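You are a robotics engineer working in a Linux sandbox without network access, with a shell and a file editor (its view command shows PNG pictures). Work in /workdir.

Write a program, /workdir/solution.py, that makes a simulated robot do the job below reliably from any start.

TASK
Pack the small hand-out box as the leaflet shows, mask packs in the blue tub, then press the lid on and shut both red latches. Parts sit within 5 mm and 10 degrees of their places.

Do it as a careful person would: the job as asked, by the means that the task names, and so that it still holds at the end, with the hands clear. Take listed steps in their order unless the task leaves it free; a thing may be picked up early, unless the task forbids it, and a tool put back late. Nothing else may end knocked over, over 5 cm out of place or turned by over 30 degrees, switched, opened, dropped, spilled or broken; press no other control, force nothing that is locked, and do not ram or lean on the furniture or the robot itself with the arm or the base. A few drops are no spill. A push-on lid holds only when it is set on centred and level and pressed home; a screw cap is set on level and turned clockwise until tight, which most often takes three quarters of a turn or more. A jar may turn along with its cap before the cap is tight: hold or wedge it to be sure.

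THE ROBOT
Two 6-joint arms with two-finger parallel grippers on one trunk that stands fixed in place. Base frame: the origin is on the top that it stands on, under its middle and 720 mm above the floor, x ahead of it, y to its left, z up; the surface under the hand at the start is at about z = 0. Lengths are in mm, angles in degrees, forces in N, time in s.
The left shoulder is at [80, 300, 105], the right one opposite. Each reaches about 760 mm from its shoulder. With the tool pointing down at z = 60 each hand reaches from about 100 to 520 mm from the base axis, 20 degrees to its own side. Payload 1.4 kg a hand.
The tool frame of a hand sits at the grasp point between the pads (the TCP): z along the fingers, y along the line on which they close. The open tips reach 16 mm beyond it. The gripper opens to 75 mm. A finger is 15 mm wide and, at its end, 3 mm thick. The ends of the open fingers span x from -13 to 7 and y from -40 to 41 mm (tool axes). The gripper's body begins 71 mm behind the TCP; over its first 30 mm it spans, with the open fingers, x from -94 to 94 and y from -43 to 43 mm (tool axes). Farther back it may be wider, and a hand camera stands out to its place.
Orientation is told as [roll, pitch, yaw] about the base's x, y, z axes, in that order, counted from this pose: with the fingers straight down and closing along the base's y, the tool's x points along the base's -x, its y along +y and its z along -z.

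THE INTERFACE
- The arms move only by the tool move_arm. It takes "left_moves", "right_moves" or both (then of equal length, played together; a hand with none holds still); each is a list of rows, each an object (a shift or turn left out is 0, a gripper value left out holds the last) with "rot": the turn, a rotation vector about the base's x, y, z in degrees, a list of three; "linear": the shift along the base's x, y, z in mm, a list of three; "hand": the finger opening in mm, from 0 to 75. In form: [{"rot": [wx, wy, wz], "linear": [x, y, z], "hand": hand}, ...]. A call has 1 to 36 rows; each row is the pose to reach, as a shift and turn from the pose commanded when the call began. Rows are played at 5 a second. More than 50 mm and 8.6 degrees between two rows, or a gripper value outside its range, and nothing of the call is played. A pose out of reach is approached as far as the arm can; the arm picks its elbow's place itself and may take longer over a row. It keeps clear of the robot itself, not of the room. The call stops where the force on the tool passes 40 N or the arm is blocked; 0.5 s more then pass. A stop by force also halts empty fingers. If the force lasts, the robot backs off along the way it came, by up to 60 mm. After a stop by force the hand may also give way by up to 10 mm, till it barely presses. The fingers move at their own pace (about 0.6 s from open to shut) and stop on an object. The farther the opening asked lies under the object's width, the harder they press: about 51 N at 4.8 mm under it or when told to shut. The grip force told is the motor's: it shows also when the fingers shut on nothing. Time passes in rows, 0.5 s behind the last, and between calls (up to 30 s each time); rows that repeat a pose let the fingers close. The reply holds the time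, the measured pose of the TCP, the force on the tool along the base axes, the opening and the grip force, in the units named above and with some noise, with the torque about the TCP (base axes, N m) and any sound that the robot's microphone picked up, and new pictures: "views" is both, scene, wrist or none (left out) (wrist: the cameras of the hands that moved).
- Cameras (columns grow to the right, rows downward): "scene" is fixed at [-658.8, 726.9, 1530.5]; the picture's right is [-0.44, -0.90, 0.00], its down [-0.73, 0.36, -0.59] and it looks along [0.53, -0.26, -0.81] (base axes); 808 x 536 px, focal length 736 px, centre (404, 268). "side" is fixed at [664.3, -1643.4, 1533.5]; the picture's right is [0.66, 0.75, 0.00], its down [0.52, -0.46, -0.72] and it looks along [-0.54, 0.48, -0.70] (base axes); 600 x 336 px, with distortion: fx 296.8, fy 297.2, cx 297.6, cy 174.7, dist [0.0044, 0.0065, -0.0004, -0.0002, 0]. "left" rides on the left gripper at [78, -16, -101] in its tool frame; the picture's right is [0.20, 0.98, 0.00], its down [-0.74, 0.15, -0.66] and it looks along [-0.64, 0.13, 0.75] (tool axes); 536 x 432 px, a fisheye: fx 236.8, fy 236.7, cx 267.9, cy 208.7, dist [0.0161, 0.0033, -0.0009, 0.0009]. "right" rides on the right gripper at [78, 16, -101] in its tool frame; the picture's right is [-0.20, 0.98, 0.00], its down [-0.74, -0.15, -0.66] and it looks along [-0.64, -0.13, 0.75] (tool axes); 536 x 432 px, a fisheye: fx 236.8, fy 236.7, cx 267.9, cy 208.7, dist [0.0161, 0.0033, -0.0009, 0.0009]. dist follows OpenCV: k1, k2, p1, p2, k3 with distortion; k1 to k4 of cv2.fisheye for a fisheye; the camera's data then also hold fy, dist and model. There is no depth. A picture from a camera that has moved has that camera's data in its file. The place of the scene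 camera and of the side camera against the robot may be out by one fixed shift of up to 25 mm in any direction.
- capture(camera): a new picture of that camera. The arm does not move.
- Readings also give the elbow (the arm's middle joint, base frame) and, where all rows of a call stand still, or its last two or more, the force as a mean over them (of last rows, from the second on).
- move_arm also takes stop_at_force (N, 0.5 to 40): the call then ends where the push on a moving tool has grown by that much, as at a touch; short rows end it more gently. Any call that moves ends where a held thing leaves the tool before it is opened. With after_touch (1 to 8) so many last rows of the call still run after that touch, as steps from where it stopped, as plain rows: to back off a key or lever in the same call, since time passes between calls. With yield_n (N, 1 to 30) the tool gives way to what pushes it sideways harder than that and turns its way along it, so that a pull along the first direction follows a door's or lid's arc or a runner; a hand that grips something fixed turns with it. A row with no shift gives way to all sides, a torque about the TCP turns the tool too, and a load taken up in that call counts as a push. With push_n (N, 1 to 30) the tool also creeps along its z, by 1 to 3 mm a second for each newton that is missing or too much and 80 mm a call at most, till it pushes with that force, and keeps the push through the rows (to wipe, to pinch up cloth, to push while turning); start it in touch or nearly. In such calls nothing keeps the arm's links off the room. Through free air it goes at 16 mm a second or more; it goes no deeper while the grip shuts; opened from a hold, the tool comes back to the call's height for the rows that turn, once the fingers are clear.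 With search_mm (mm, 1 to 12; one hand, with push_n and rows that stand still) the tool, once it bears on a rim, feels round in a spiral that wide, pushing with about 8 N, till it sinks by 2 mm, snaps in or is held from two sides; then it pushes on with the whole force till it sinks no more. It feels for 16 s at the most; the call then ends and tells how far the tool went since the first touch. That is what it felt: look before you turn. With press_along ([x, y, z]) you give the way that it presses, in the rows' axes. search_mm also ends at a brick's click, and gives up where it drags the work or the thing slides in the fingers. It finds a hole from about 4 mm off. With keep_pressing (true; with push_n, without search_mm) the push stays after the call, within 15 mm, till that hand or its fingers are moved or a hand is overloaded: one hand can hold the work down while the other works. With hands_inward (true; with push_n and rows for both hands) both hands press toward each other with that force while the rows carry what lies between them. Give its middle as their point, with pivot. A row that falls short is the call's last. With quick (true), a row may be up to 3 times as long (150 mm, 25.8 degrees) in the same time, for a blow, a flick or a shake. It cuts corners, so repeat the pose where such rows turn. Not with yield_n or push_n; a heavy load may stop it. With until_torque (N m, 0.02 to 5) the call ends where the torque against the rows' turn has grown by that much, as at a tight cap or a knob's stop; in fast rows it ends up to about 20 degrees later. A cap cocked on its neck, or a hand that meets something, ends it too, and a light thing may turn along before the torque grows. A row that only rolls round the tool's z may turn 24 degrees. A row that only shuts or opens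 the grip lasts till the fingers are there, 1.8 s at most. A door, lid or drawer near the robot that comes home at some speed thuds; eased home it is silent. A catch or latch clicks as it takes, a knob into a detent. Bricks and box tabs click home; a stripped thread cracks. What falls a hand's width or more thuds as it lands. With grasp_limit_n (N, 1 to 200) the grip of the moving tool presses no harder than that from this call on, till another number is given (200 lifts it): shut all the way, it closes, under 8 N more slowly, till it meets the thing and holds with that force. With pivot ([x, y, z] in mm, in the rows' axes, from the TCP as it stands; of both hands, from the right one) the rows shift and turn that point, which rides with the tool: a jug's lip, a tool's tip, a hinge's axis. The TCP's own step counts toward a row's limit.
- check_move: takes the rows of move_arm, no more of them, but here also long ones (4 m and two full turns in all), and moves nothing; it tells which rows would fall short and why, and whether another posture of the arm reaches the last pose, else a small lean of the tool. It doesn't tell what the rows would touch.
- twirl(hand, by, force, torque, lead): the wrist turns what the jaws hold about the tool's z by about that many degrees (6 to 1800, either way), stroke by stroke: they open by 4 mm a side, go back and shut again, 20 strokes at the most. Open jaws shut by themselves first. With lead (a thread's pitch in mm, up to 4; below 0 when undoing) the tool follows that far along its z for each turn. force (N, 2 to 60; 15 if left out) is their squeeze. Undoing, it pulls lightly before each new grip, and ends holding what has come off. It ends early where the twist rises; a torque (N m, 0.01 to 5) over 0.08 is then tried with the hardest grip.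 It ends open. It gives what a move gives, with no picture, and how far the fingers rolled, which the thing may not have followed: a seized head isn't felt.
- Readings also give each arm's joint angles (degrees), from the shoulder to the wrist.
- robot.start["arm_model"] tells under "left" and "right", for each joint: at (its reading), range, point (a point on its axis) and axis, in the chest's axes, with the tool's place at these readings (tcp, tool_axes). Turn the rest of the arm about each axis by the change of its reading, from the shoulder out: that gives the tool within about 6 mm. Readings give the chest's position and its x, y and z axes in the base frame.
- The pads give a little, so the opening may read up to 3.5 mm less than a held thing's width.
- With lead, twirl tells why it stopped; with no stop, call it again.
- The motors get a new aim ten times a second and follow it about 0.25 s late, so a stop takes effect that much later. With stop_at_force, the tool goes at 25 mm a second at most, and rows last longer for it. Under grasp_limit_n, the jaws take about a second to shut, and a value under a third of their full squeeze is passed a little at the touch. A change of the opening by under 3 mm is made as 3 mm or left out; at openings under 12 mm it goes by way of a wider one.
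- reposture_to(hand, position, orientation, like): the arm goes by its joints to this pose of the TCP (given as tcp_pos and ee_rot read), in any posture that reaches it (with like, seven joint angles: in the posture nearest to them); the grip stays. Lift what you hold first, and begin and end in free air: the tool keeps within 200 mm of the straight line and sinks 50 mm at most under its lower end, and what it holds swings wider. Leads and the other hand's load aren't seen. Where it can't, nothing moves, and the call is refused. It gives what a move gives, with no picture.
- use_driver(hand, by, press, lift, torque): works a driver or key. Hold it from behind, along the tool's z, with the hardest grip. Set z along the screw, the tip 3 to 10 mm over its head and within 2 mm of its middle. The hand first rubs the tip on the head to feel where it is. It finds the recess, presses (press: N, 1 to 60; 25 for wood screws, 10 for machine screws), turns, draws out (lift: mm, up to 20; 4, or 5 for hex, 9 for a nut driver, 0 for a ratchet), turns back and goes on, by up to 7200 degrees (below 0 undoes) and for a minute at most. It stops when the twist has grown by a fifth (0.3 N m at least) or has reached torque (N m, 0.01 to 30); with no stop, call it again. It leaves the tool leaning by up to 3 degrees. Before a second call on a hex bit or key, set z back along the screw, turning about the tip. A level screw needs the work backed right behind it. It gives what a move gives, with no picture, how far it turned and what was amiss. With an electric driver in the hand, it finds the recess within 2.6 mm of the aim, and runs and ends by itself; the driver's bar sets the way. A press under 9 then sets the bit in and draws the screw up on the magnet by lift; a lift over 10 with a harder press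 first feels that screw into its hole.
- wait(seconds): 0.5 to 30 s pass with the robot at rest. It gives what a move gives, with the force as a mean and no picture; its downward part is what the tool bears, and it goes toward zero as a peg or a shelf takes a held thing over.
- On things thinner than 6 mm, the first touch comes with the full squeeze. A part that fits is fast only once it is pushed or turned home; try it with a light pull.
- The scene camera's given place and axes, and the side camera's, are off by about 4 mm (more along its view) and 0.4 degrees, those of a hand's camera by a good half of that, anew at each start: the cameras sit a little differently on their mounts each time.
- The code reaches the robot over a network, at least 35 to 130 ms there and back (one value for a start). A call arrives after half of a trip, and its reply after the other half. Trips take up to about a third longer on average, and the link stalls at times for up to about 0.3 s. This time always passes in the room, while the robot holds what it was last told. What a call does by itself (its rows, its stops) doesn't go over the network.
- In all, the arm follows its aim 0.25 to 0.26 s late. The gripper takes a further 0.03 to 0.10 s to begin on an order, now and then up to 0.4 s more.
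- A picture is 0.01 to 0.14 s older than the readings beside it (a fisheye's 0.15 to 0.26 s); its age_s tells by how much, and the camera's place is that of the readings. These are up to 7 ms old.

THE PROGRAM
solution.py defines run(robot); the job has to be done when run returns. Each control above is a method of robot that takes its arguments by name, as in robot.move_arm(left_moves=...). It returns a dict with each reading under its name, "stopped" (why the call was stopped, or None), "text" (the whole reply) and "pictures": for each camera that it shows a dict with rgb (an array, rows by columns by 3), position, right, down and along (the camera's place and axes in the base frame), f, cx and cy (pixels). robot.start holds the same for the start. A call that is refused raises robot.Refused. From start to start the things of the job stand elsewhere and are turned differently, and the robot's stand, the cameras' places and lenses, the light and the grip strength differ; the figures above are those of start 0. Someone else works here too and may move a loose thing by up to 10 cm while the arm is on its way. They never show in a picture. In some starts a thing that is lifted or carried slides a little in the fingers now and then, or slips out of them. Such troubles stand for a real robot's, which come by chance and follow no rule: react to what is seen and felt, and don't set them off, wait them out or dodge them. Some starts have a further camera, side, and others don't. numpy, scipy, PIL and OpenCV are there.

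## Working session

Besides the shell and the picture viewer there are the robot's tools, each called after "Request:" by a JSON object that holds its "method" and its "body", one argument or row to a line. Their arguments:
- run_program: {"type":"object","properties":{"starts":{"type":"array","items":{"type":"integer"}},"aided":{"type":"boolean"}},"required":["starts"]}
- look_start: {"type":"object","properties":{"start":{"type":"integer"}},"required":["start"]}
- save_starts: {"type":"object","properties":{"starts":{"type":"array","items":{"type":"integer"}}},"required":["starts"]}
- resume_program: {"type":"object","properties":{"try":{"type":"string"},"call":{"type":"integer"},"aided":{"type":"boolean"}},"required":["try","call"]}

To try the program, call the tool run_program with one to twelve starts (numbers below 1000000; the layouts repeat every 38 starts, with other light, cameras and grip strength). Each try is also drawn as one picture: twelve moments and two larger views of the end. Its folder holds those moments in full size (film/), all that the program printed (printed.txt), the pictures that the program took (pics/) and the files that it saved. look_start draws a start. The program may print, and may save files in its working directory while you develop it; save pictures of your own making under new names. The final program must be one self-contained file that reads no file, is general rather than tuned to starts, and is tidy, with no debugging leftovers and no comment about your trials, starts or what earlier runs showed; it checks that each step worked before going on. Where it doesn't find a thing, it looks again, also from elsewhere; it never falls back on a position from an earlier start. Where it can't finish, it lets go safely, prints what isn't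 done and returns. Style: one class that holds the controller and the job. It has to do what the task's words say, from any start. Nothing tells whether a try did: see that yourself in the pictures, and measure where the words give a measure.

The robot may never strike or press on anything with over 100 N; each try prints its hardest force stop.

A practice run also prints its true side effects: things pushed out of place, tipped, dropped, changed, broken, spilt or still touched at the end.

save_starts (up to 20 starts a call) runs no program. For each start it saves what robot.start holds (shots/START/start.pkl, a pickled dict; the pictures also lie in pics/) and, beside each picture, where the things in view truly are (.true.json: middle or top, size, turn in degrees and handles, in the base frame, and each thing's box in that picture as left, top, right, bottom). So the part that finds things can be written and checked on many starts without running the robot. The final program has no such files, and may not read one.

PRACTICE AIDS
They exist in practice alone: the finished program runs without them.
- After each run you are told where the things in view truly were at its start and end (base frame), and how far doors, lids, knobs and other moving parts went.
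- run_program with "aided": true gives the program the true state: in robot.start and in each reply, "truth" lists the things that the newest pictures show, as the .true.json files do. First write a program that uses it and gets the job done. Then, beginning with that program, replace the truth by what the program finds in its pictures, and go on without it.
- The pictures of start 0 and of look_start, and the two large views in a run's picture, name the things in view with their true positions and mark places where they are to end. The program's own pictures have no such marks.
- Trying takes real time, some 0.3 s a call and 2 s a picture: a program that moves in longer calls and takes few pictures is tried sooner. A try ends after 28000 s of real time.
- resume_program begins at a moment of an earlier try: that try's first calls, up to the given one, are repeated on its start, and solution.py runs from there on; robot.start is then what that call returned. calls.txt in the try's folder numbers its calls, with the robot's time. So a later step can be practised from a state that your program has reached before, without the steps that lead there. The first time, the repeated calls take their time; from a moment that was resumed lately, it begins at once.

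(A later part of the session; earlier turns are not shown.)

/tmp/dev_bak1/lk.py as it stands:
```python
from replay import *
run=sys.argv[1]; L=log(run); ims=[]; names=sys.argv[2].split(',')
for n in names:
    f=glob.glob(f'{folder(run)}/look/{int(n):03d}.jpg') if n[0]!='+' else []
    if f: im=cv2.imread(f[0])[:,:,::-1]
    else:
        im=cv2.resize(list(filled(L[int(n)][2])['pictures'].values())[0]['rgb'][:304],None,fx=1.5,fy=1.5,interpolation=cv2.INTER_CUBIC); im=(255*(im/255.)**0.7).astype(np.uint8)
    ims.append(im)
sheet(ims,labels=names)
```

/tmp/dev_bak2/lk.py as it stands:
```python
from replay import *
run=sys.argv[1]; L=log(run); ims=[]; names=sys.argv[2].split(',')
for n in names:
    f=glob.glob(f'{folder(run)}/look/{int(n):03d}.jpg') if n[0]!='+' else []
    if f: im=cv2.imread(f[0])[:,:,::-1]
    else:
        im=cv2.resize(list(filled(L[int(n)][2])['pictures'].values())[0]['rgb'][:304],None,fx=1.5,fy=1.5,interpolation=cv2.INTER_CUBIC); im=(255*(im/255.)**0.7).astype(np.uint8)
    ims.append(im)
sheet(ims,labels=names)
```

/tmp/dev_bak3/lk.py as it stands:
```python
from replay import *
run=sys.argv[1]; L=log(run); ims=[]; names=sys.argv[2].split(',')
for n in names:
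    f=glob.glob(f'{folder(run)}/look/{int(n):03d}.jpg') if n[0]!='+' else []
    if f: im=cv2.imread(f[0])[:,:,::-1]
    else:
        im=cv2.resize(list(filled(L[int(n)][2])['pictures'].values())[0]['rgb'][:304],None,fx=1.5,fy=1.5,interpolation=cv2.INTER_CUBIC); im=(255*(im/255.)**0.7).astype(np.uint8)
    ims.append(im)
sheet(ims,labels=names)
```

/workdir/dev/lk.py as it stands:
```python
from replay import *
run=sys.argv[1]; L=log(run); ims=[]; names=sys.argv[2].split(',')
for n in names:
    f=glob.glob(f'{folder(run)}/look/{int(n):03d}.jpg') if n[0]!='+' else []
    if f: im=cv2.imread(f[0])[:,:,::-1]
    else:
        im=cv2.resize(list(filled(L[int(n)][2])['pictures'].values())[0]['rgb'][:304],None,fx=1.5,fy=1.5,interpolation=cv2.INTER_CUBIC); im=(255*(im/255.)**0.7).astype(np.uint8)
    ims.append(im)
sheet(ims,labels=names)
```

```bash
cd /workdir/dev; grep -E "rests|====|SLID|SLIP|ASIDE|NOT SEEN|fit|slant|leant|level|lid at|press|latch|swung|touch|heard|stop" ../runs/022_start3/notes.txt | cut -c1-170 | head -170
```

```text
19 68 ==== tub left 4.5 lean 0 at [54.  0. 37.] [535.6  47.1] -> [-79.   0.   4.] 
25 99 stop stopped in row 9 (left hand): the force on the tool changed by as much as was asked;  [-4.8  5.1 14.4  1.  -0.1 -0.3] [-2.4, -0.1, 4.0]
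26 101 stop stopped in row 6 (left hand): the force on the tool changed by as much as was asked;  [-4.7  5.2 14.4  0.9 -0.3 -0.2] [4.1, -4.9, 6.7]
27 103 stop stopped in row 7 (left hand): the force on the tool changed by as much as was asked;  [-4.6  5.1 14.4  0.5  0.1 -0.1] [-2.0, -0.1, 4.2]
28 105 ==== tub left 4.5 lean 0 at [54.  0. 37.] [533.3  45.5] -> [-79.   0.   4.] 
32 115 stop stopped in row 8 (left hand): the force on the tool changed by as much as was asked;  [-8.7  9.5 13.8  2.6  1.2  0. ] [-6.5, 4.2, -0.6]
33 117 stop stopped in row 6 (left hand): the force on the tool changed by as much as was asked;  [-8.4  9.2 13.9  2.4  1.   0. ] [-3.4, 1.5, 1.6]
34 119 stop stopped in row 7 (left hand): the force on the tool changed by as much as was asked;  [-8.1  9.1 13.7  2.5  0.9  0. ] [-6.3, 4.3, -1.0]
35 121 ==== tub left 4.5 lean 0 at [54.  0. 37.] [532.4  45.4] -> [-79.   0.   4.] 
47 156 stop stopped in row 13 (left hand): the force on the tool changed by as much as was asked; [-0.7  0.5  6.9 -0.1  0.1  0.2] [-3.0, 3.9, -0.9]
48 158 stop stopped in row 6 (left hand): the force on the tool changed by as much as was asked;  [-0.9 -0.4  6.8 -0.1  0.1  0.1] [-3.0, 3.5, -1.1]
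48 158    fit [-1.2 -0.6  2.4] 0.5
50 163 rests [-1.8 -0.4  0.1] 1.8 True ([73], 0.85, 144)
50 163 ==== mask left 1.3 lean 0 at [ 0.  0. 47.] [308.3 343.5] -> [  0. -34.   3.] 
60 193 stop stopped in row 12 (left hand): the force on the tool changed by as much as was asked; [-0.6 -1.2  5.8 -0.2 -0.   0.4] [-1.0, 3.2, -0.7]
60 193    fit [-0.9  0.1  1.3] 1.3
62 197 rests [-1.  -1.8  0.3] 1.6 True ([32, -49, -53], 0.8, 71)
62 197 ==== mask left 1.7 lean 0 at [ 0.  0. 47.] [336.8 290.4] -> [0. 0. 3.] 
72 228 stop stopped in row 13 (left hand): the force on the tool changed by as much as was asked; [-1.   0.   3.2 -0.2  0.  -0.2] [0.1, -0.5, 1.6]
72 228    fit [-1.1  0.5 -0.6] 0.8
74 233 rests [-1.2 -0.5  0.3] 1.6 True ([29, -47, -47], 0.87, 53)
74 233 ==== mask left 1.8 lean 0 at [ 0.  0. 47.] [358.4 545.6] -> [-0. 34.  3.] 
86 269 stop stopped in row 14 (left hand): the force on the tool changed by as much as was asked; [-1.1 -0.4  3.4 -0.3 -0.1 -0.3] [0.3, 0.1, 2.4]
86 269    fit [-1.3 -0.   0.6] 1.2
88 273 rests [-0.8 -1.5  0.4] 1.6 True ([29, -45, -48], 0.88, 52)
88 273 ==== mask left 2.6 lean 0 at [17.  0. 47.] [179.3 369.3] -> [-0. 68.  3.] 
98 303    fit [-0.3 -0.1  1.9] 1.4
100 308 rests [-0.4 -1.5  0.4] 0.6 True ([31, -45, -50], 0.82, 61)
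100 308 ==== mask left 3.6 lean 0 at [-17.   0.  47.] [203.6 201. ] -> [  0. -68.   3.] 
110 338 stop stopped in row 13 (left hand): the force on the tool changed by as much as was asked; [-0.4  0.9  3.1  0.1 -0.  -0.1] [0.2, 0.7, 2.3]
110 338    fit [-1.5  0.9 -0.7] 0.7
112 343 rests [-0.6  1.6  0.2] 1.7 True ([21, -44, -46], 0.69, 68)
112 343 ==== wipes right 1.4 lean 0 at [ 0.  0. 47.] [ 213.1 -516.8] -> [ 33.3 -34.    4. ] 
119 366    slant 1.0 12
124 379    leant [ 0.8  0.7 -0.5 -0.4 -0.  -0.1]
125 381    level [-0.1  2.7 -1.9 -0.9 -0.8 -0.6]
126 384 stop stopped in row 8 (right hand): the force on the tool changed by as much as was asked; [-0.4  1.5  4.9  0.6 -0.2 -0.1] [-2.9, -4.0, -1.7]
126 384    fit [-0.5  0.7  1.3] 1.1
128 388 rests [-0.3  1.6  0.7] 1.7 True ([38, -21, -13], 0.86, 80)
128 388 ==== wipes right 2.9 lean 0 at [ 0.  0. 47.] [ 294. -307.] -> [ 33.3 -68.    4. ] 
134 408    in hand [-19.1  -0.5  -8.1   0.3 -22.4  -0.3] 20.6 SLID
134 408 ASIDE
136 415    in hand [-5.3  0.1 -3.7 -0.1 -7.2  0.3] 20.6 SLID
139 422 stop stopped in row 7 (right hand): the force on the tool changed by as much as was asked; [-0.9 -3.5 19.1 -0.8  0.3 -0.3] [-0.8, -4.3, -1.4]
140 424 stop stopped in row 5 (right hand): the force on the tool changed by as much as was asked; [-0.7 -3.8 18.1 -0.9  0.3 -0.3] [-1.1, -1.3, 0.0]
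142 427 rests [-90.4 -28.1  -3.9] 6.4 False ([-5], 0.31, 42)
142 427 ==== wipes left 3.6 lean 0 at [ 0.  0. 47.] [128.4 -68.3] -> [33.3 -0.   4. ] 
149 451    in hand [-34.1  -0.3  -3.    0.1 -48.2  -0.5] 20.4 SLID
149 451 ASIDE
155 468 NOT SEEN ([-11], 0.24, 53)
157 478 ==== wipes right 3.2 lean 0 at [ 0.  0. 47.] [ 135.9 -129.1] -> [33.3  0.   4. ] 
164 501    slant -1.0 12
168 511    leant [-0.2  1.6 -2.   0.8  0.1  0.1]
169 513    level [ 1.2 -1.   0.4  1.2  0.2  0.8]
170 516    fit [ 1.2 -0.6 -0.1] 0.4
172 520 rests [ 0.1 -1.6  0.3] 1.1 True ([30, -28, -9], 0.93, 54)
172 520 ==== wipes right 3.2 lean 0 at [ 0.  0. 47.] [ 477.8 -217.2] -> [33.3 34.   4. ] 
178 538    slant -1.0 12
182 549    leant [ 0.3 -1.4 -1.7  0.2  0.1  0.1]
183 551    level [ 1.  -2.5  1.2  1.   0.   0.9]
184 554 stop stopped in row 10 (right hand): the force on the tool changed by as much as was asked [-0.3 -1.1  3.5 -0.5  0.3 -0.4] [-0.3, 0.3, 0.7]
184 554    fit [ 0.2 -2.2 -0.1] 1.1
186 558 rests [-0.4 -0.5  0.5] 1.4 True ([33, -16, -13], 0.99, 53)
186 558 ==== wipes right 3.2 lean 0 at [ 0.  0. 47.] [ 413.9 -568.7] -> [33.3 68.   4. ] 
192 579    slant 1.0 12
196 590    leant [ 1.6  1.4  3.  -0.  -0.5 -0.2]
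197 592    level [-1.   1.5 -3.3 -1.1 -0.3 -0.3]
198 595    fit [-0.9  0.2  0.9] 1.6
200 600 rests [-1.2  1.9  0.4] 0.8 True ([31, -22, -15], 0.95, 52)
200 600 ==== wipes left 7.0 lean 22 at [17.  0. 47.] [ 177.6 -251.5] -> [ 33.3 -68.    4. ] 
208 627    in hand [-18.    0.2   1.6  -0.  -23.    0.2] 20.6 SLID
208 627 ASIDE
209 630    in hand [17.4  0.1  5.8 -0.  20.9  0.2] 20.6 SLID
212 640 stop stopped in row 8 (left hand): the force on the tool changed by as much as was asked;  [-0.1  0.9 23.8 -0.1  0.4  0.2] [-0.2, 0.6, -2.0]
213 641 stop stopped in row 5 (left hand): the force on the tool changed by as much as was asked;  [-1.   1.  21.9 -0.2  0.5  0. ] [0.2, 2.7, -2.2]
215 645 NOT SEEN ([-11], 0.25, 53)
217 654 ==== wipes left 3.2 lean 0 at [ 0.  0. 47.] [126.4  39.3] -> [ 33.3 -68.    4. ] 
223 671    slant 1.0 12
229 684 stop stopped in row 4 (left hand): the force on the tool changed by as much as was asked;  [ 0.7 -4.4 11.5 -1.3 -0.   0.1] [-1.4, 3.5, -2.4]
230 686    in hand [15.8  0.6 -5.9 -0.1 20.8  0.4] 20.4 SLID
230 686    fit [ 0.8  4.1 37. ] 7.5
230 686    slant 1.0 12
237 702    leant [ 2.1  0.1  0.5 -0.5 -0.4  0.5]
238 705    level [ 0.2  1.4  1.1 -1.  -0.2 -0.2]
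239 708 stop stopped in row 11 (left hand): the force on the tool changed by as much as was asked; [-0.2  0.4  3.5  0.4  0.2 -0.4] [-0.5, 0.0, 1.0]
239 708    fit [0.9 0.8 1. ] 2.2
241 713 rests [0.3 0.3 0.5] 1.2 True ([16, -36, -31], 0.55, 90)
241 713 ==== bottle right 1.9 lean 0 at [ 0.  0. 58.] [ 329.2 -466.1] -> [103.2  68.    4. ] 
252 746 stop stopped in row 7 (right hand): the force on the tool changed by as much as was asked; [-0.5  0.2  5.2  0.   0.1  0.2] [-4.2, -4.4, -1.4]
252 746    fit [-1.1  0.4  1.8] 1.1
254 751 rests [-1.   1.6  0.2] 0.7 True ([21], 0.91, 37)
254 751 ==== bottle right 2.2 lean 0 at [ 0.  0. 58.] [ 402.4 -311.2] -> [103.2  34.    4. ] 
264 781 stop stopped in row 9 (right hand): the force on the tool changed by as much as was asked; [ 0.1 -0.2  4.5  0.  -0.3  0.2] [-0.5, -0.4, 0.6]
264 781    fit [-0.3  0.3 -0.2] 1.4
266 785 rests [-1.3  0.1  0.1] 0.4 True ([12], 0.71, 36)
266 785 ==== bottle right 2.6 lean 0 at [ 0.  0. 58.] [ 457.5 -435.4] -> [103.2  -0.    4. ] 
276 816 stop stopped in row 7 (right hand): the force on the tool changed by as much as was asked; [ 0.4 -1.1  5.9 -0.2 -0.   0.3] [-2.9, -3.0, -0.3]
276 816    fit [-0.  -0.4  1.8] 0.6
278 820 rests [-0.6  0.4  0.2] 0.4 True ([12], 0.7, 36)
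278 820 ==== bottle right 2.2 lean 0 at [ 0.  0. 58.] [ 495.5 -328.6] -> [103.2 -34.    4. ] 
288 848 stop stopped in row 8 (right hand): the force on the tool changed by as much as was asked; [ 0.8 -1.3  4.6 -0.5  0.2 -0.4] [0.2, 1.9, 1.4]
288 848    in hand [-6.  -0.2  4.3  0.1 -5.4 -0. ] 18.5 SLID
288 848    fit [ 4.  -0.3 -2.3] 5.4
290 853 rests [ 0.5 -0.8  0.2] 0.3 True ([17], 0.82, 35)
290 853 ==== bottle right 2.5 lean 0 at [ 0.  0. 58.] [ 547.7 -349. ] -> [103.2 -68.    4. ] 
300 881 stop stopped in row 7 (right hand): the force on the tool changed by as much as was asked; [-1.1 -0.3  5.  -0.1  0.   0.1] [-1.3, -1.4, 1.0]
300 881    fit [-1.2 -1.   1.7] 0.7
302 886 rests [-0.2 -0.5  0.2] 0.5 True ([-2], 0.41, 37)
302 886 ==== lid left 2.5 lean 0 at [ 0.  0. 31.] [597.7 435.4] -> [-0.   0.  70.2] 
315 924 stop stopped in row 7 (left hand): the force on the tool changed by as much as was asked;  [-0.7 -1.9  7.3 -0.6  0.1 -0.2] [-0.4, -1.1, -0.4]
315 924    lid at 0 [-0.7 -2.4  3.1 -0.6  0.1 -0.2]
316 926    press 7 0 [ 3.  -4.8  7.9] [-0.5  2.  -2.6  0.4  0.1  0.2]
317 928    press 11 -0.2 [ 2.  -3.8 10.8] [-1.9  3.4 -4.1  0.8  0.5  0.1]
318 930    press 15 -0.2 [ 2.7 -4.4 14.9] [-2.2  3.7 -4.8  1.   0.6  0.2]
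319 931    press 19 -0.2 [ 0.9 -2.5 15.4] [-2.9  3.8 -5.7  1.3  0.9  0.2]
320 TEXT ['heard: snap']
320 933    press 23 0.7 [ 1.2 -2.8 17.9] [-4.4  5.2 -8.7  1.6  1.3  0. ]
323 939 rests [ 0.9 -2.3  0.5] 0.6 True ([146], 0.82, 305)
323 939 ==== latch right [ 300.8 -162.4]
325 948 latch -14.0 [-3.   4.  -0.8] 0.8
331 962    swung [ 3.4  1.3 -1.6] [-3.6 -1.5 -6.2]
333 967 latch 82.0 [-0.   3.  -0.2] 0.8
335 973 stop stopped in row 7 (right hand): the force on the tool changed by as much as was asked; [ 0.   0.3  8.9  0.   0.4 -0.3] [-3.8, -1.6, -1.6]
335 973    touch [-0.4  0.2  3.8]
336 974    press 7 0 [0.6 0.8 4. ] [ 0.9  0.6 -0.6  0.  -0.3  0.1]
337 976    press 11 0.7 [ 0.3 -0.6  9.9] [ 0.7  2.2 -1.4  0.4 -0.3  0.1]
338 TEXT ['heard: click']
338 977    press 15 1.0 [ 1.1 -1.7 11.9] [ 0.5  6.1 -2.9  1.5 -0.2 -0.3]
340 981 latch 92.0 [ 1.   3.  -0.2] 0.9
340 981 ==== latch left [274.4 171.8]
342 988 latch 14.5 [-1.5  3.  -0.5] 1.0
348 1002    swung [ 5.  -0.9 -3.3] [-1.2  2.8 -6.4]
350 1008 latch 77.0 [-0.5  2.  -0.5] 0.8
352 1013 stop stopped in row 7 (left hand): the force on the tool changed by as much as was asked;  [-1.4 -0.8  9.3 -0.1  0.   0.1] [-1.2, 1.5, 1.5]
352 1013    touch [-0.7  1.4  4.2]
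353 1014    press 7 0 [0.4 1.  6.6] [ 0.4  0.4 -0.8  0.5  0.1 -0.1]
354 1016    press 11 0.1 [-4.4  4.9  5.5] [ 0.7 -0.8 -1.   0.4  0.2 -0.1]
355 1018    press 15 1.5 [ 0.4  3.5 17.5] [ 0.7 -0.3 -1.7  0.2  0.1  0. ]
356 TEXT ['heard: click']
356 1019    press 19 0.8 [-2.9  7.  13.8] [ 1.2 -4.5 -2.4 -0.6  0.2  0.1]
358 1023 latch 87.5 [-0.5  1.  -1. ] 0.9
```

View /workdir/runs/022_start3/film.png

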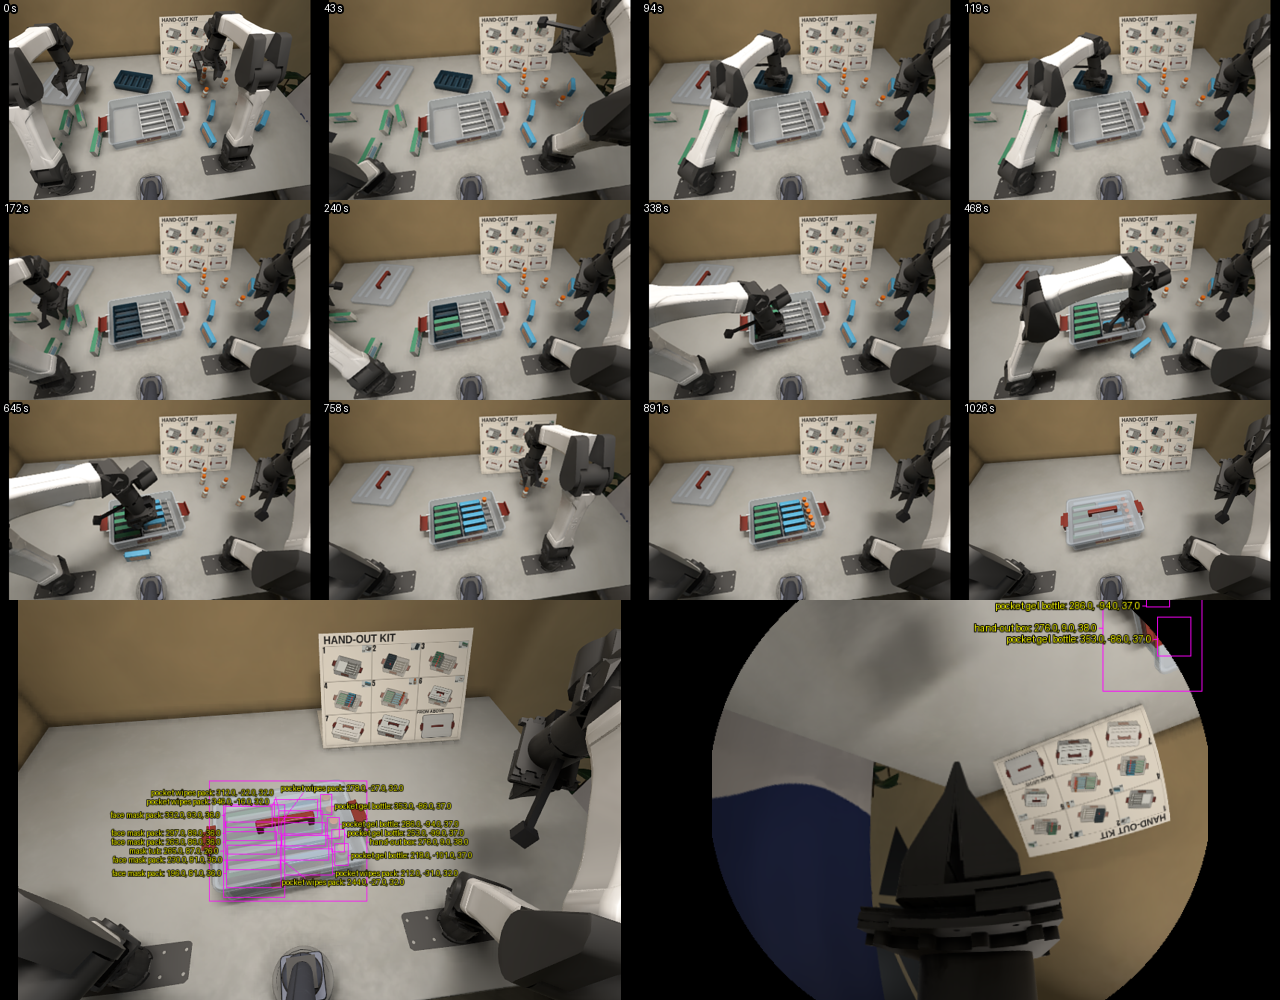

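```bash
cd /workdir/dev; sed -n '/^19 68/,/^40 /p' ../runs/022_start3/notes.txt | grep -v TEXT | cut -c1-200 | head -40; grep -A3 -B3 -E "^(134|136|149|208|209|230) .*SLID" ../runs/022_start3/notes.txt | grep ERR | cut -c1-200; python3 lk.py 022_start3 23,+134,134,136,149,208,229,230
```

```text
19 68 survey ('box', [282.0, 3.0], -84) ('tub', [536.0, 47.0], 160) ('lid', [598.0, 435.0], 167) ('mask', [357.0, 546.0], 88) ('mask', [177.0, 369.0], 171) ('mask', [308.0, 343.0], 2) ('mask', [336.0,
19 68 ==== tub left 4.5 lean 0 at [54.  0. 37.] [535.6  47.1] -> [-79.   0.   4.] 
21 89 look [-0.4 -0.  -0.1 -0.1 -0.1 -0. ] bo0.90/172 tu0.92/142 
22 92 look [-0.4  0.  -0.1 -0.1 -0.1 -0. ] bo0.90/152 tu0.92/159 
22 92    over [ 4.9 -2.1  0.5 -1.  -1.2  0.2]
23 94    line [-3.2  1.  -4.   0.6  0.9 -0.1]
24 96    line [-1.7  1.3 -1.   0.5  0.6 -0.2]
25 99 stop stopped in row 9 (left hand): the force on the tool changed by as much as was asked;  [-4.8  5.1 14.4  1.  -0.1 -0.3] [-2.4, -0.1, 4.0]
25 99    at [-4.8  5.  14.7  1.  -0.1 -0.3]
26 101 stop stopped in row 6 (left hand): the force on the tool changed by as much as was asked;  [-4.7  5.2 14.4  0.9 -0.3 -0.2] [4.1, -4.9, 6.7]
26 101    at [-4.7  5.1 14.7  0.9 -0.3 -0.2]
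27 103 stop stopped in row 7 (left hand): the force on the tool changed by as much as was asked;  [-4.6  5.1 14.4  0.5  0.1 -0.1] [-2.0, -0.1, 4.2]
27 103    at [-4.6  4.9 14.7  0.5  0.1 -0.1]
28 105 ==== tub left 4.5 lean 0 at [54.  0. 37.] [533.3  45.5] -> [-79.   0.   4.] 
29 107 look [-0.2  0.  -0.2 -0.1 -0.  -0. ] bo0.92/181 tu0.90/147 
30 110 look [-0.2  0.1 -0.1 -0.1 -0.  -0. ] bo0.89/157 tu0.92/180 
30 110    over [10.8 -6.7  4.3 -1.8 -2.7 -0.1]
31 113    line [-1.3  0.2 -1.2  0.3  0.3  0. ]
32 115 stop stopped in row 8 (left hand): the force on the tool changed by as much as was asked;  [-8.7  9.5 13.8  2.6  1.2  0. ] [-6.5, 4.2, -0.6]
32 115    at [-8.7  9.3 14.7  2.6  1.2 -0.1]
33 117 stop stopped in row 6 (left hand): the force on the tool changed by as much as was asked;  [-8.4  9.2 13.9  2.4  1.   0. ] [-3.4, 1.5, 1.6]
33 117    at [-8.4  9.  14.7  2.4  0.9 -0.1]
34 119 stop stopped in row 7 (left hand): the force on the tool changed by as much as was asked;  [-8.1  9.1 13.7  2.5  0.9  0. ] [-6.3, 4.3, -1.0]
34 119    at [-8.   8.9 14.5  2.5  0.9 -0.1]
35 121 ==== tub left 4.5 lean 0 at [54.  0. 37.] [532.4  45.4] -> [-79.   0.   4.] 
36 123 look [-0.2  0.1 -0.1 -0.1  0.  -0.1] bo0.90/180 tu0.90/141 
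37 126 look [-0.1  0.   0.  -0.   0.  -0. ] bo0.86/151 tu0.90/153 
37 126    over [-2.2 -0.   2.8 -0.  -0.2  0.3]
38 128    line [-5.   4.1  0.5  0.9  1.3  0.2]
39 131    line [-4.7  3.8 -3.3  1.   1.6 -0.3]
40 133    line [ 0.6 -0.4  0.4  0.   0.1 -0.4]
      ERR wipes [-6.8  1.2 10.5] 0.6 tilt 23 2 box [ 6.1 -1.2 -0.2] eye [ 0.6 -0.1  0.8]
      ERR wipes [-6.3  3.3 11.2] 0.7 tilt 22 1 box [ 5.8 -1.4 -0.1] eye [ 0.6 -0.2  0.8]
      ERR wipes [-8.7  3.2 12.7] -0.0 tilt 30 2 box [ 6.3 -1.2 -0.2] eye [ 0.6 -0.2  0.8]
      ERR wipes [ 3.9  0.3 -1.6] -0.4 tilt 48 1 box [ 6.9 -1.4 -0.6] eye [-0.7 -0.1  0.7]
      ERR wipes [ 3.8  2.2 -3.1] 3.3 tilt 53 6 box [ 6.4 -1.7 -0.3] eye [-0.6 -0.3  0.7]
      ERR wipes [ 8.9 -0.5  3.5] -0.8 tilt 27 6 box [ 8.4 -1.4 -0.1] eye [-0.5 -0.1  0.8]
      ERR wipes [ 2.6 -0.3 -1.7] -0.2 tilt 2 4 box [ 6.3 -0.4 -0.2] eye [-0.4 -0.1  0.9]
      ERR wipes [ 2.4  1.2 -0.1] -0.2 tilt 24 26 box [ 5.9 -0.7 -0.3] eye [-0.7 -0.   0.7]
      ERR wipes [ 1.3  1.5 -1. ] -0.4 tilt 8 6 box [ 8.2 -2.5 -0.5] eye [-0.7 -0.1  0.7]Traceback (most recent call last):
  File "/workdir/dev/lk.py", line 7, in <module>
    im=cv2.resize(list(filled(L[int(n)][2])['pictures'].values())[0]['rgb'][:304],None,fx=1.5,fy=1.5,interpolation=cv2.INTER_CUBIC); im=(255*(im/255.)**0.7).astype(np.uint8)
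                  ~~~~~~~~~~~~~~~~~~~~~~~~~~~~~~~~~~~~~~~~~~~~~~~^^^
IndexError: list index out of range
```

View /workdir/v/a.png

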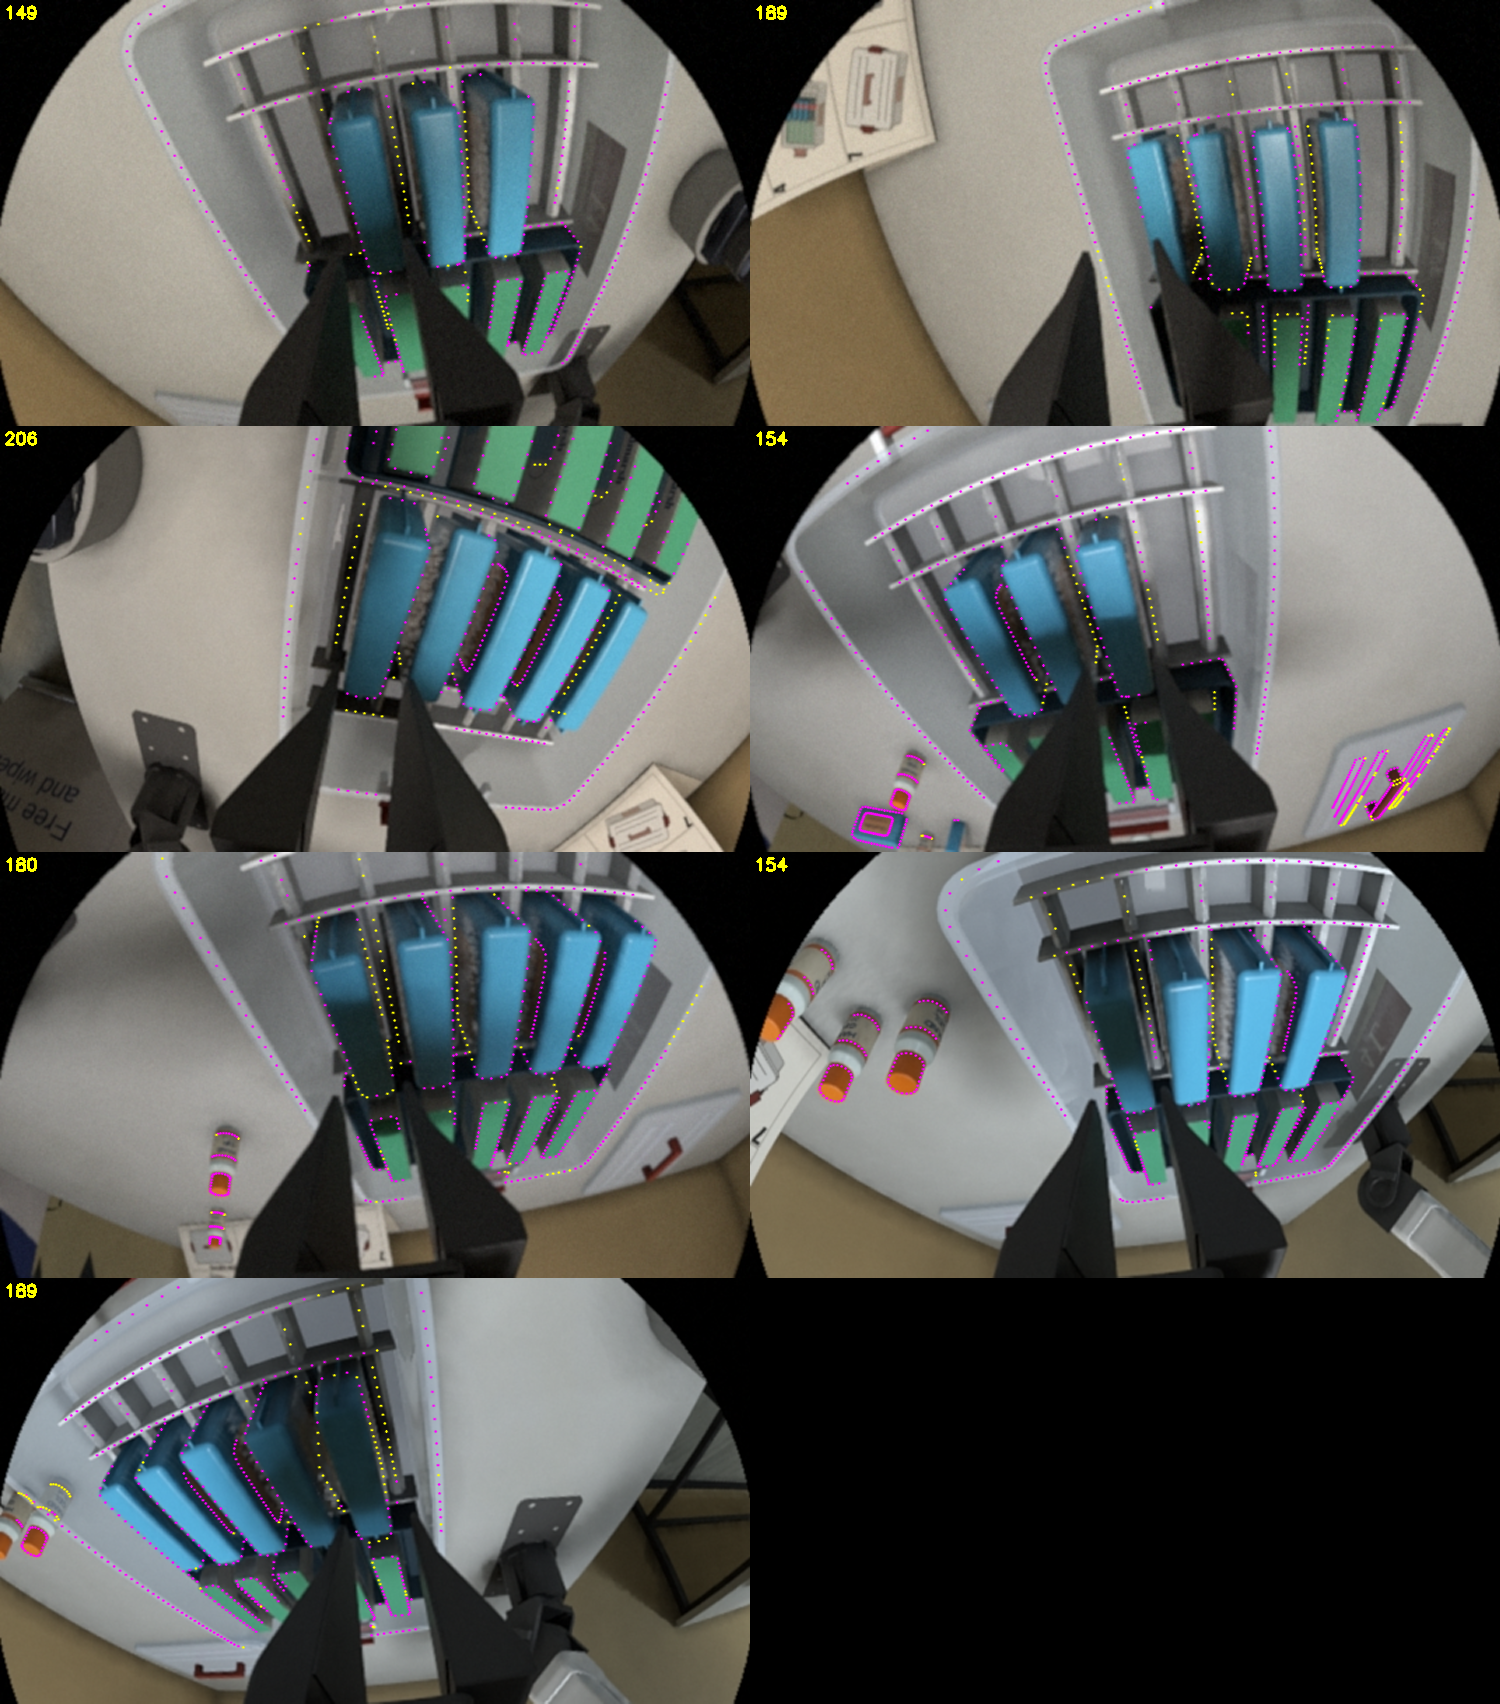

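```bash
cd /workdir/dev; grep -E "rests|====|SLID|SLIP|ASIDE|NOT SEEN|fit|slant|lid at|press|latch|swung|touch|heard|stop" ../runs/022_start9/notes.txt | grep -v "changed by as much" | cut -c1-190 | head -170
```

```text
19 67 ==== tub left 6.2 lean 0 at [54.  0. 37.] [542.7  95.7] -> [130. 560.   0.] 
32 117 rests [-187.   564.9   -2.3] 18.5 False ([28], 0.69, 141)
32 117 ==== tub left 5.2 lean 12 at [54.  0. 37.] [129.6 563.3] -> [-79.   0.   4.] 
43 151    fit [ 0.1 -0.3  2.4] 0.4
45 155 rests [2.6 0.2 1.5] 0.4 True ([75], 1.0, 148)
45 155 ==== mask left 1.5 lean 0 at [ 0.  0. 47.] [304.2 371.4] -> [  0. -34.   3.] 
56 187    fit [0.5 0.4 0.3] 1.1
58 192 rests [ 1.  -0.3  0.4] 1.5 True ([28, -21, -23], 1.0, 38)
58 192 ==== mask left 2.1 lean 0 at [ 0.  0. 47.] [320.9 427.1] -> [  0. -68.   3.] 
68 222    fit [-0.3 -1.3 -0.1] 0.4
70 227 rests [-0.3 -1.5  0.3] 0.9 True ([28, -20, -22], 1.0, 38)
70 227 ==== mask left 3.0 lean 0 at [ 0.  0. 47.] [350.3 245.8] -> [0. 0. 3.] 
81 258    fit [-2.3  0.1 -0.5] 0.4
83 263 rests [-2.3 -0.5  0.1] 1.6 True ([28, -26, -23], 1.0, 38)
83 263 ==== mask left 2.5 lean 0 at [ 0.  0. 47.] [236.4 509.1] -> [-0. 34.  3.] 
93 295    fit [-0.1 -0.8  1.8] 0.8
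95 299 rests [ 0.2 -0.4  0.3] 1.4 True ([28, -21, -24], 1.0, 38)
95 299 ==== mask right 2.9 lean 0 at [ 0.  0. 47.] [193.2 187. ] -> [-0. 68.  3.] 
106 336    fit [-1.9  0.4 -0.7] 1.0
108 341 rests [-1.4  0.3  0.2] 1.8 True ([28, -23, -25], 0.99, 38)
108 341 ==== wipes right 1.4 lean 0 at [ 0.  0. 47.] [ 265.  -449.4] -> [33.3 34.   4. ] 
114 359    slant 1.0 12
121 376    fit [ 2.1 -0.7 -0.3] 0.4
123 381 rests [3.1 0.1 0.3] 0.6 True ([6, -14, -14], 0.55, 43)
123 381 ==== wipes right 2.4 lean 0 at [ 0.  0. 47.] [ 383.1 -343.2] -> [33.3 68.   4. ] 
129 399    slant 1.0 12
137 417    fit [ 0.5 -0.1  4.2] 1.0
137 417    slant 1.0 12
145 435    fit [ 0.7 -0.5  4.5] 0.3
145 435    slant 1.0 12
153 453    fit [ 0.5 -0.4  4.1] 0.5
153 453    slant 1.0 12
161 471    fit [ 1.4 -0.1  4.1] 0.9
161 471 ASIDE
168 490 rests [   4.5 -129.2   -4.2] 89.0 False ([9], 0.61, 42)
168 490 ==== wipes right 3.9 lean 0 at [ 0.  0. 47.] [ 210.  -199.9] -> [33.3 68.   4. ] 
174 507    slant 1.0 12
180 523    fit [ 1.5 -0.7  0.2] 1.0
182 527 rests [1.8 0.2 0.3] 1.2 True ([8, -8, -14], 0.6, 41)
182 527 ==== wipes right 31.8 lean 0 at [ 0.  0. 47.] [ 438.7 -238.5] -> [ 250. -160.    0.] 
194 559 rests [ 44.5 -89.2  -4.2] 30.4 False ([12], 0.67, 43)
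194 559 ==== wipes right 32.3 lean 0 at [ 0.  0. 47.] [ 250.8 -162.2] -> [ 290. -160.    0.] 
206 591 rests [ 83.3 -87.2  -4.3] 1.3 False ([13], 0.68, 43)
206 591 ==== wipes right 32.3 lean 0 at [ 0.  0. 47.] [ 518.1 -318.5] -> [210. 160.   0.] 
212 611    in hand [ 1.8  0.3  7.4 -0.3 -2.9 -0.2] 20.4 SLID
217 624 rests [ 2.6 95.2 -3.9] 30.3 False ([11], 0.62, 51)
217 624 ==== wipes right 5.7 lean 0 at [ 0.  0. 47.] [ 289.5 -160.2] -> [33.3 -0.   4. ] 
223 641    slant 1.0 12
230 658    fit [ 2.1 -1.9 -0.4] 0.3
232 662 rests [ 2.6 -0.1  0.3] 0.7 True ([4, -15, -18], 0.51, 42)
232 662 ==== wipes left 2.5 lean 0 at [ 0.  0. 47.] [211.6 159.4] -> [ 33.3 -34.    4. ] 
239 682    slant 1.0 12
245 698    fit [ 1.6  0.8 -0.5] 0.3
247 702 rests [ 2.3 -0.1  0.3] 0.5 True ([6, -12, -15], 0.55, 43)
247 702 ==== wipes right 2.8 lean 0 at [ 0.  0. 47.] [ 443.6 -435.3] -> [ 33.3 -68.    4. ] 
255 726    slant -1.0 12
262 743    fit [-3.6  0.   1. ] 2.8
264 747 rests [-1.   0.9  0.2] 1.2 True ([10, -17, -12], 0.7, 32)
264 747 ==== bottle right 1.7 lean 0 at [ 0.  0. 58.] [ 327.8 -238. ] -> [103.2  34.    4. ] 
275 777    fit [-0.5  0.3  0.6] 1.5
277 781 rests [-0.9 -0.3  0.2] 0.4 True ([17], 0.81, 35)
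277 781 ==== bottle right 1.8 lean 0 at [ 0.  0. 58.] [ 418.9 -150.9] -> [103.2  -0.    4. ] 
288 811    fit [-0.   0.6  0.4] 0.6
290 816 rests [-1.2 -0.3  0.2] 0.5 True ([17], 0.8, 36)
290 816 ==== bottle right 2.0 lean 0 at [ 0.  0. 58.] [ 500.2 -170.3] -> [103.2 -34.    4. ] 
300 845    fit [-0.2  0.9 -0.4] 0.2
302 849 rests [-1.3 -0.4  0.3] 0.5 True ([19], 0.84, 35)
302 849 ==== bottle right 2.4 lean 0 at [ 0.  0. 58.] [ 527.7 -402. ] -> [103.2  68.    4. ] 
313 881    in hand [-45.   -0.   -3.3  -0.  -48.4   0. ] 18.5 SLID
313 881    fit [ -0.8 -17.5   9.4] 48.6
313 881 ASIDE
314 885    in hand [44.8  0.2  3.8 -0.1 48.2 -0. ] 18.5 SLID
315 890 stop ['row 19 (row 19: joint 6 at its end (1 is at the shoulder); short by 3.0 mm and 1.0  [-1.1  0.5 -1.2 -2.2 -0.   0.8] [0.4, 0.7, 0.3]
316 893 stop ['row 7 (row 7: joint 6 at its end (1 is at the shoulder); short by 3.0 mm and 0.0 de [-2.1  3.2  1.6 -0.5 -0.2  0.1] [0.5, 0.7, 0.9]
317 894 stop ['row 5 (row 5: joint 6 at its end (1 is at the shoulder); short by 4.0 mm and 0.0 de [-2.1  2.9  8.4 -0.3  0.4 -0. ] [1.5, -0.6, -0.1]
320 899 stop ['row 1 (row 1: joint 6 at its end (1 is at the shoulder); short by 9.0 mm and 0.0 de [ -77.8  -20.3 -101.7   -0.     0.1    0.1] [-1.1, 1.1, 0.2]
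320 899 NOT SEEN ([-21], 0.0, 32)
321 901 stop ['row 4 (row 4: joint 4, 6 at its end (1 is at the shoulder); short by 29.0 mm and 0. [-95.1 -59.2 -56.6  67.9 -15.5  48.9] [-1.1, 1.2, -2.0]
322 902 stop ['row 2 (row 2: joint 4 at its end (1 is at the shoulder); short by 17.0 mm and 0.0 d [  1.9   1.8 -35.    0.   -0.7   0.5] [0.5, -2.1, -0.9]
323 903 stop ['row 2 (row 2: joint 4 at its end (1 is at the shoulder); short by 18.0 mm and 0.0 d [-93.6 -55.6 -40.5  67.6 -15.8  49.4] [1.0, -1.0, -1.1]
324 904 stop ['row 2 (row 2: joint 4 at its end (1 is at the shoulder); short by 12.0 mm and 0.0 d [ -0.7   1.9 -24.2  -0.1   0.5  -0.2] [0.8, -0.6, -1.1]
325 905 stop ['row 2 (row 2: joint 4 at its end (1 is at the shoulder); short by 11.0 mm and 2.0 d [-94.7 -51.4 -25.6  67.5 -15.3  49. ] [-0.3, 0.0, -1.6]
326 906 stop ['row 2 (row 2: joint 4 at its end (1 is at the shoulder); short by 12.0 mm and 0.0 d [ -0.1   1.2 -24.8  -0.2  -0.2  -0.2] [-0.5, -1.7, -1.4]
327 907 stop ['row 2 (row 2: joint 4 at its end (1 is at the shoulder); short by 10.0 mm and 1.0 d [-39.9 223.  -75.6  28.9 -39.7 126.8] [-2.1, 1.3, -1.9]
328 908 stop ['row 2 (row 2: joint 4 at its end (1 is at the shoulder); short by 11.0 mm and 0.0 d [  0.6   0.5 -26.3  -0.   -1.1   0.2] [0.4, -0.9, -1.5]
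```

```bash
cd /workdir/dev; python3 lk.py 022_start3 +134,134,+149,149,+208,208,+230,230
```

```text
(no output)
```

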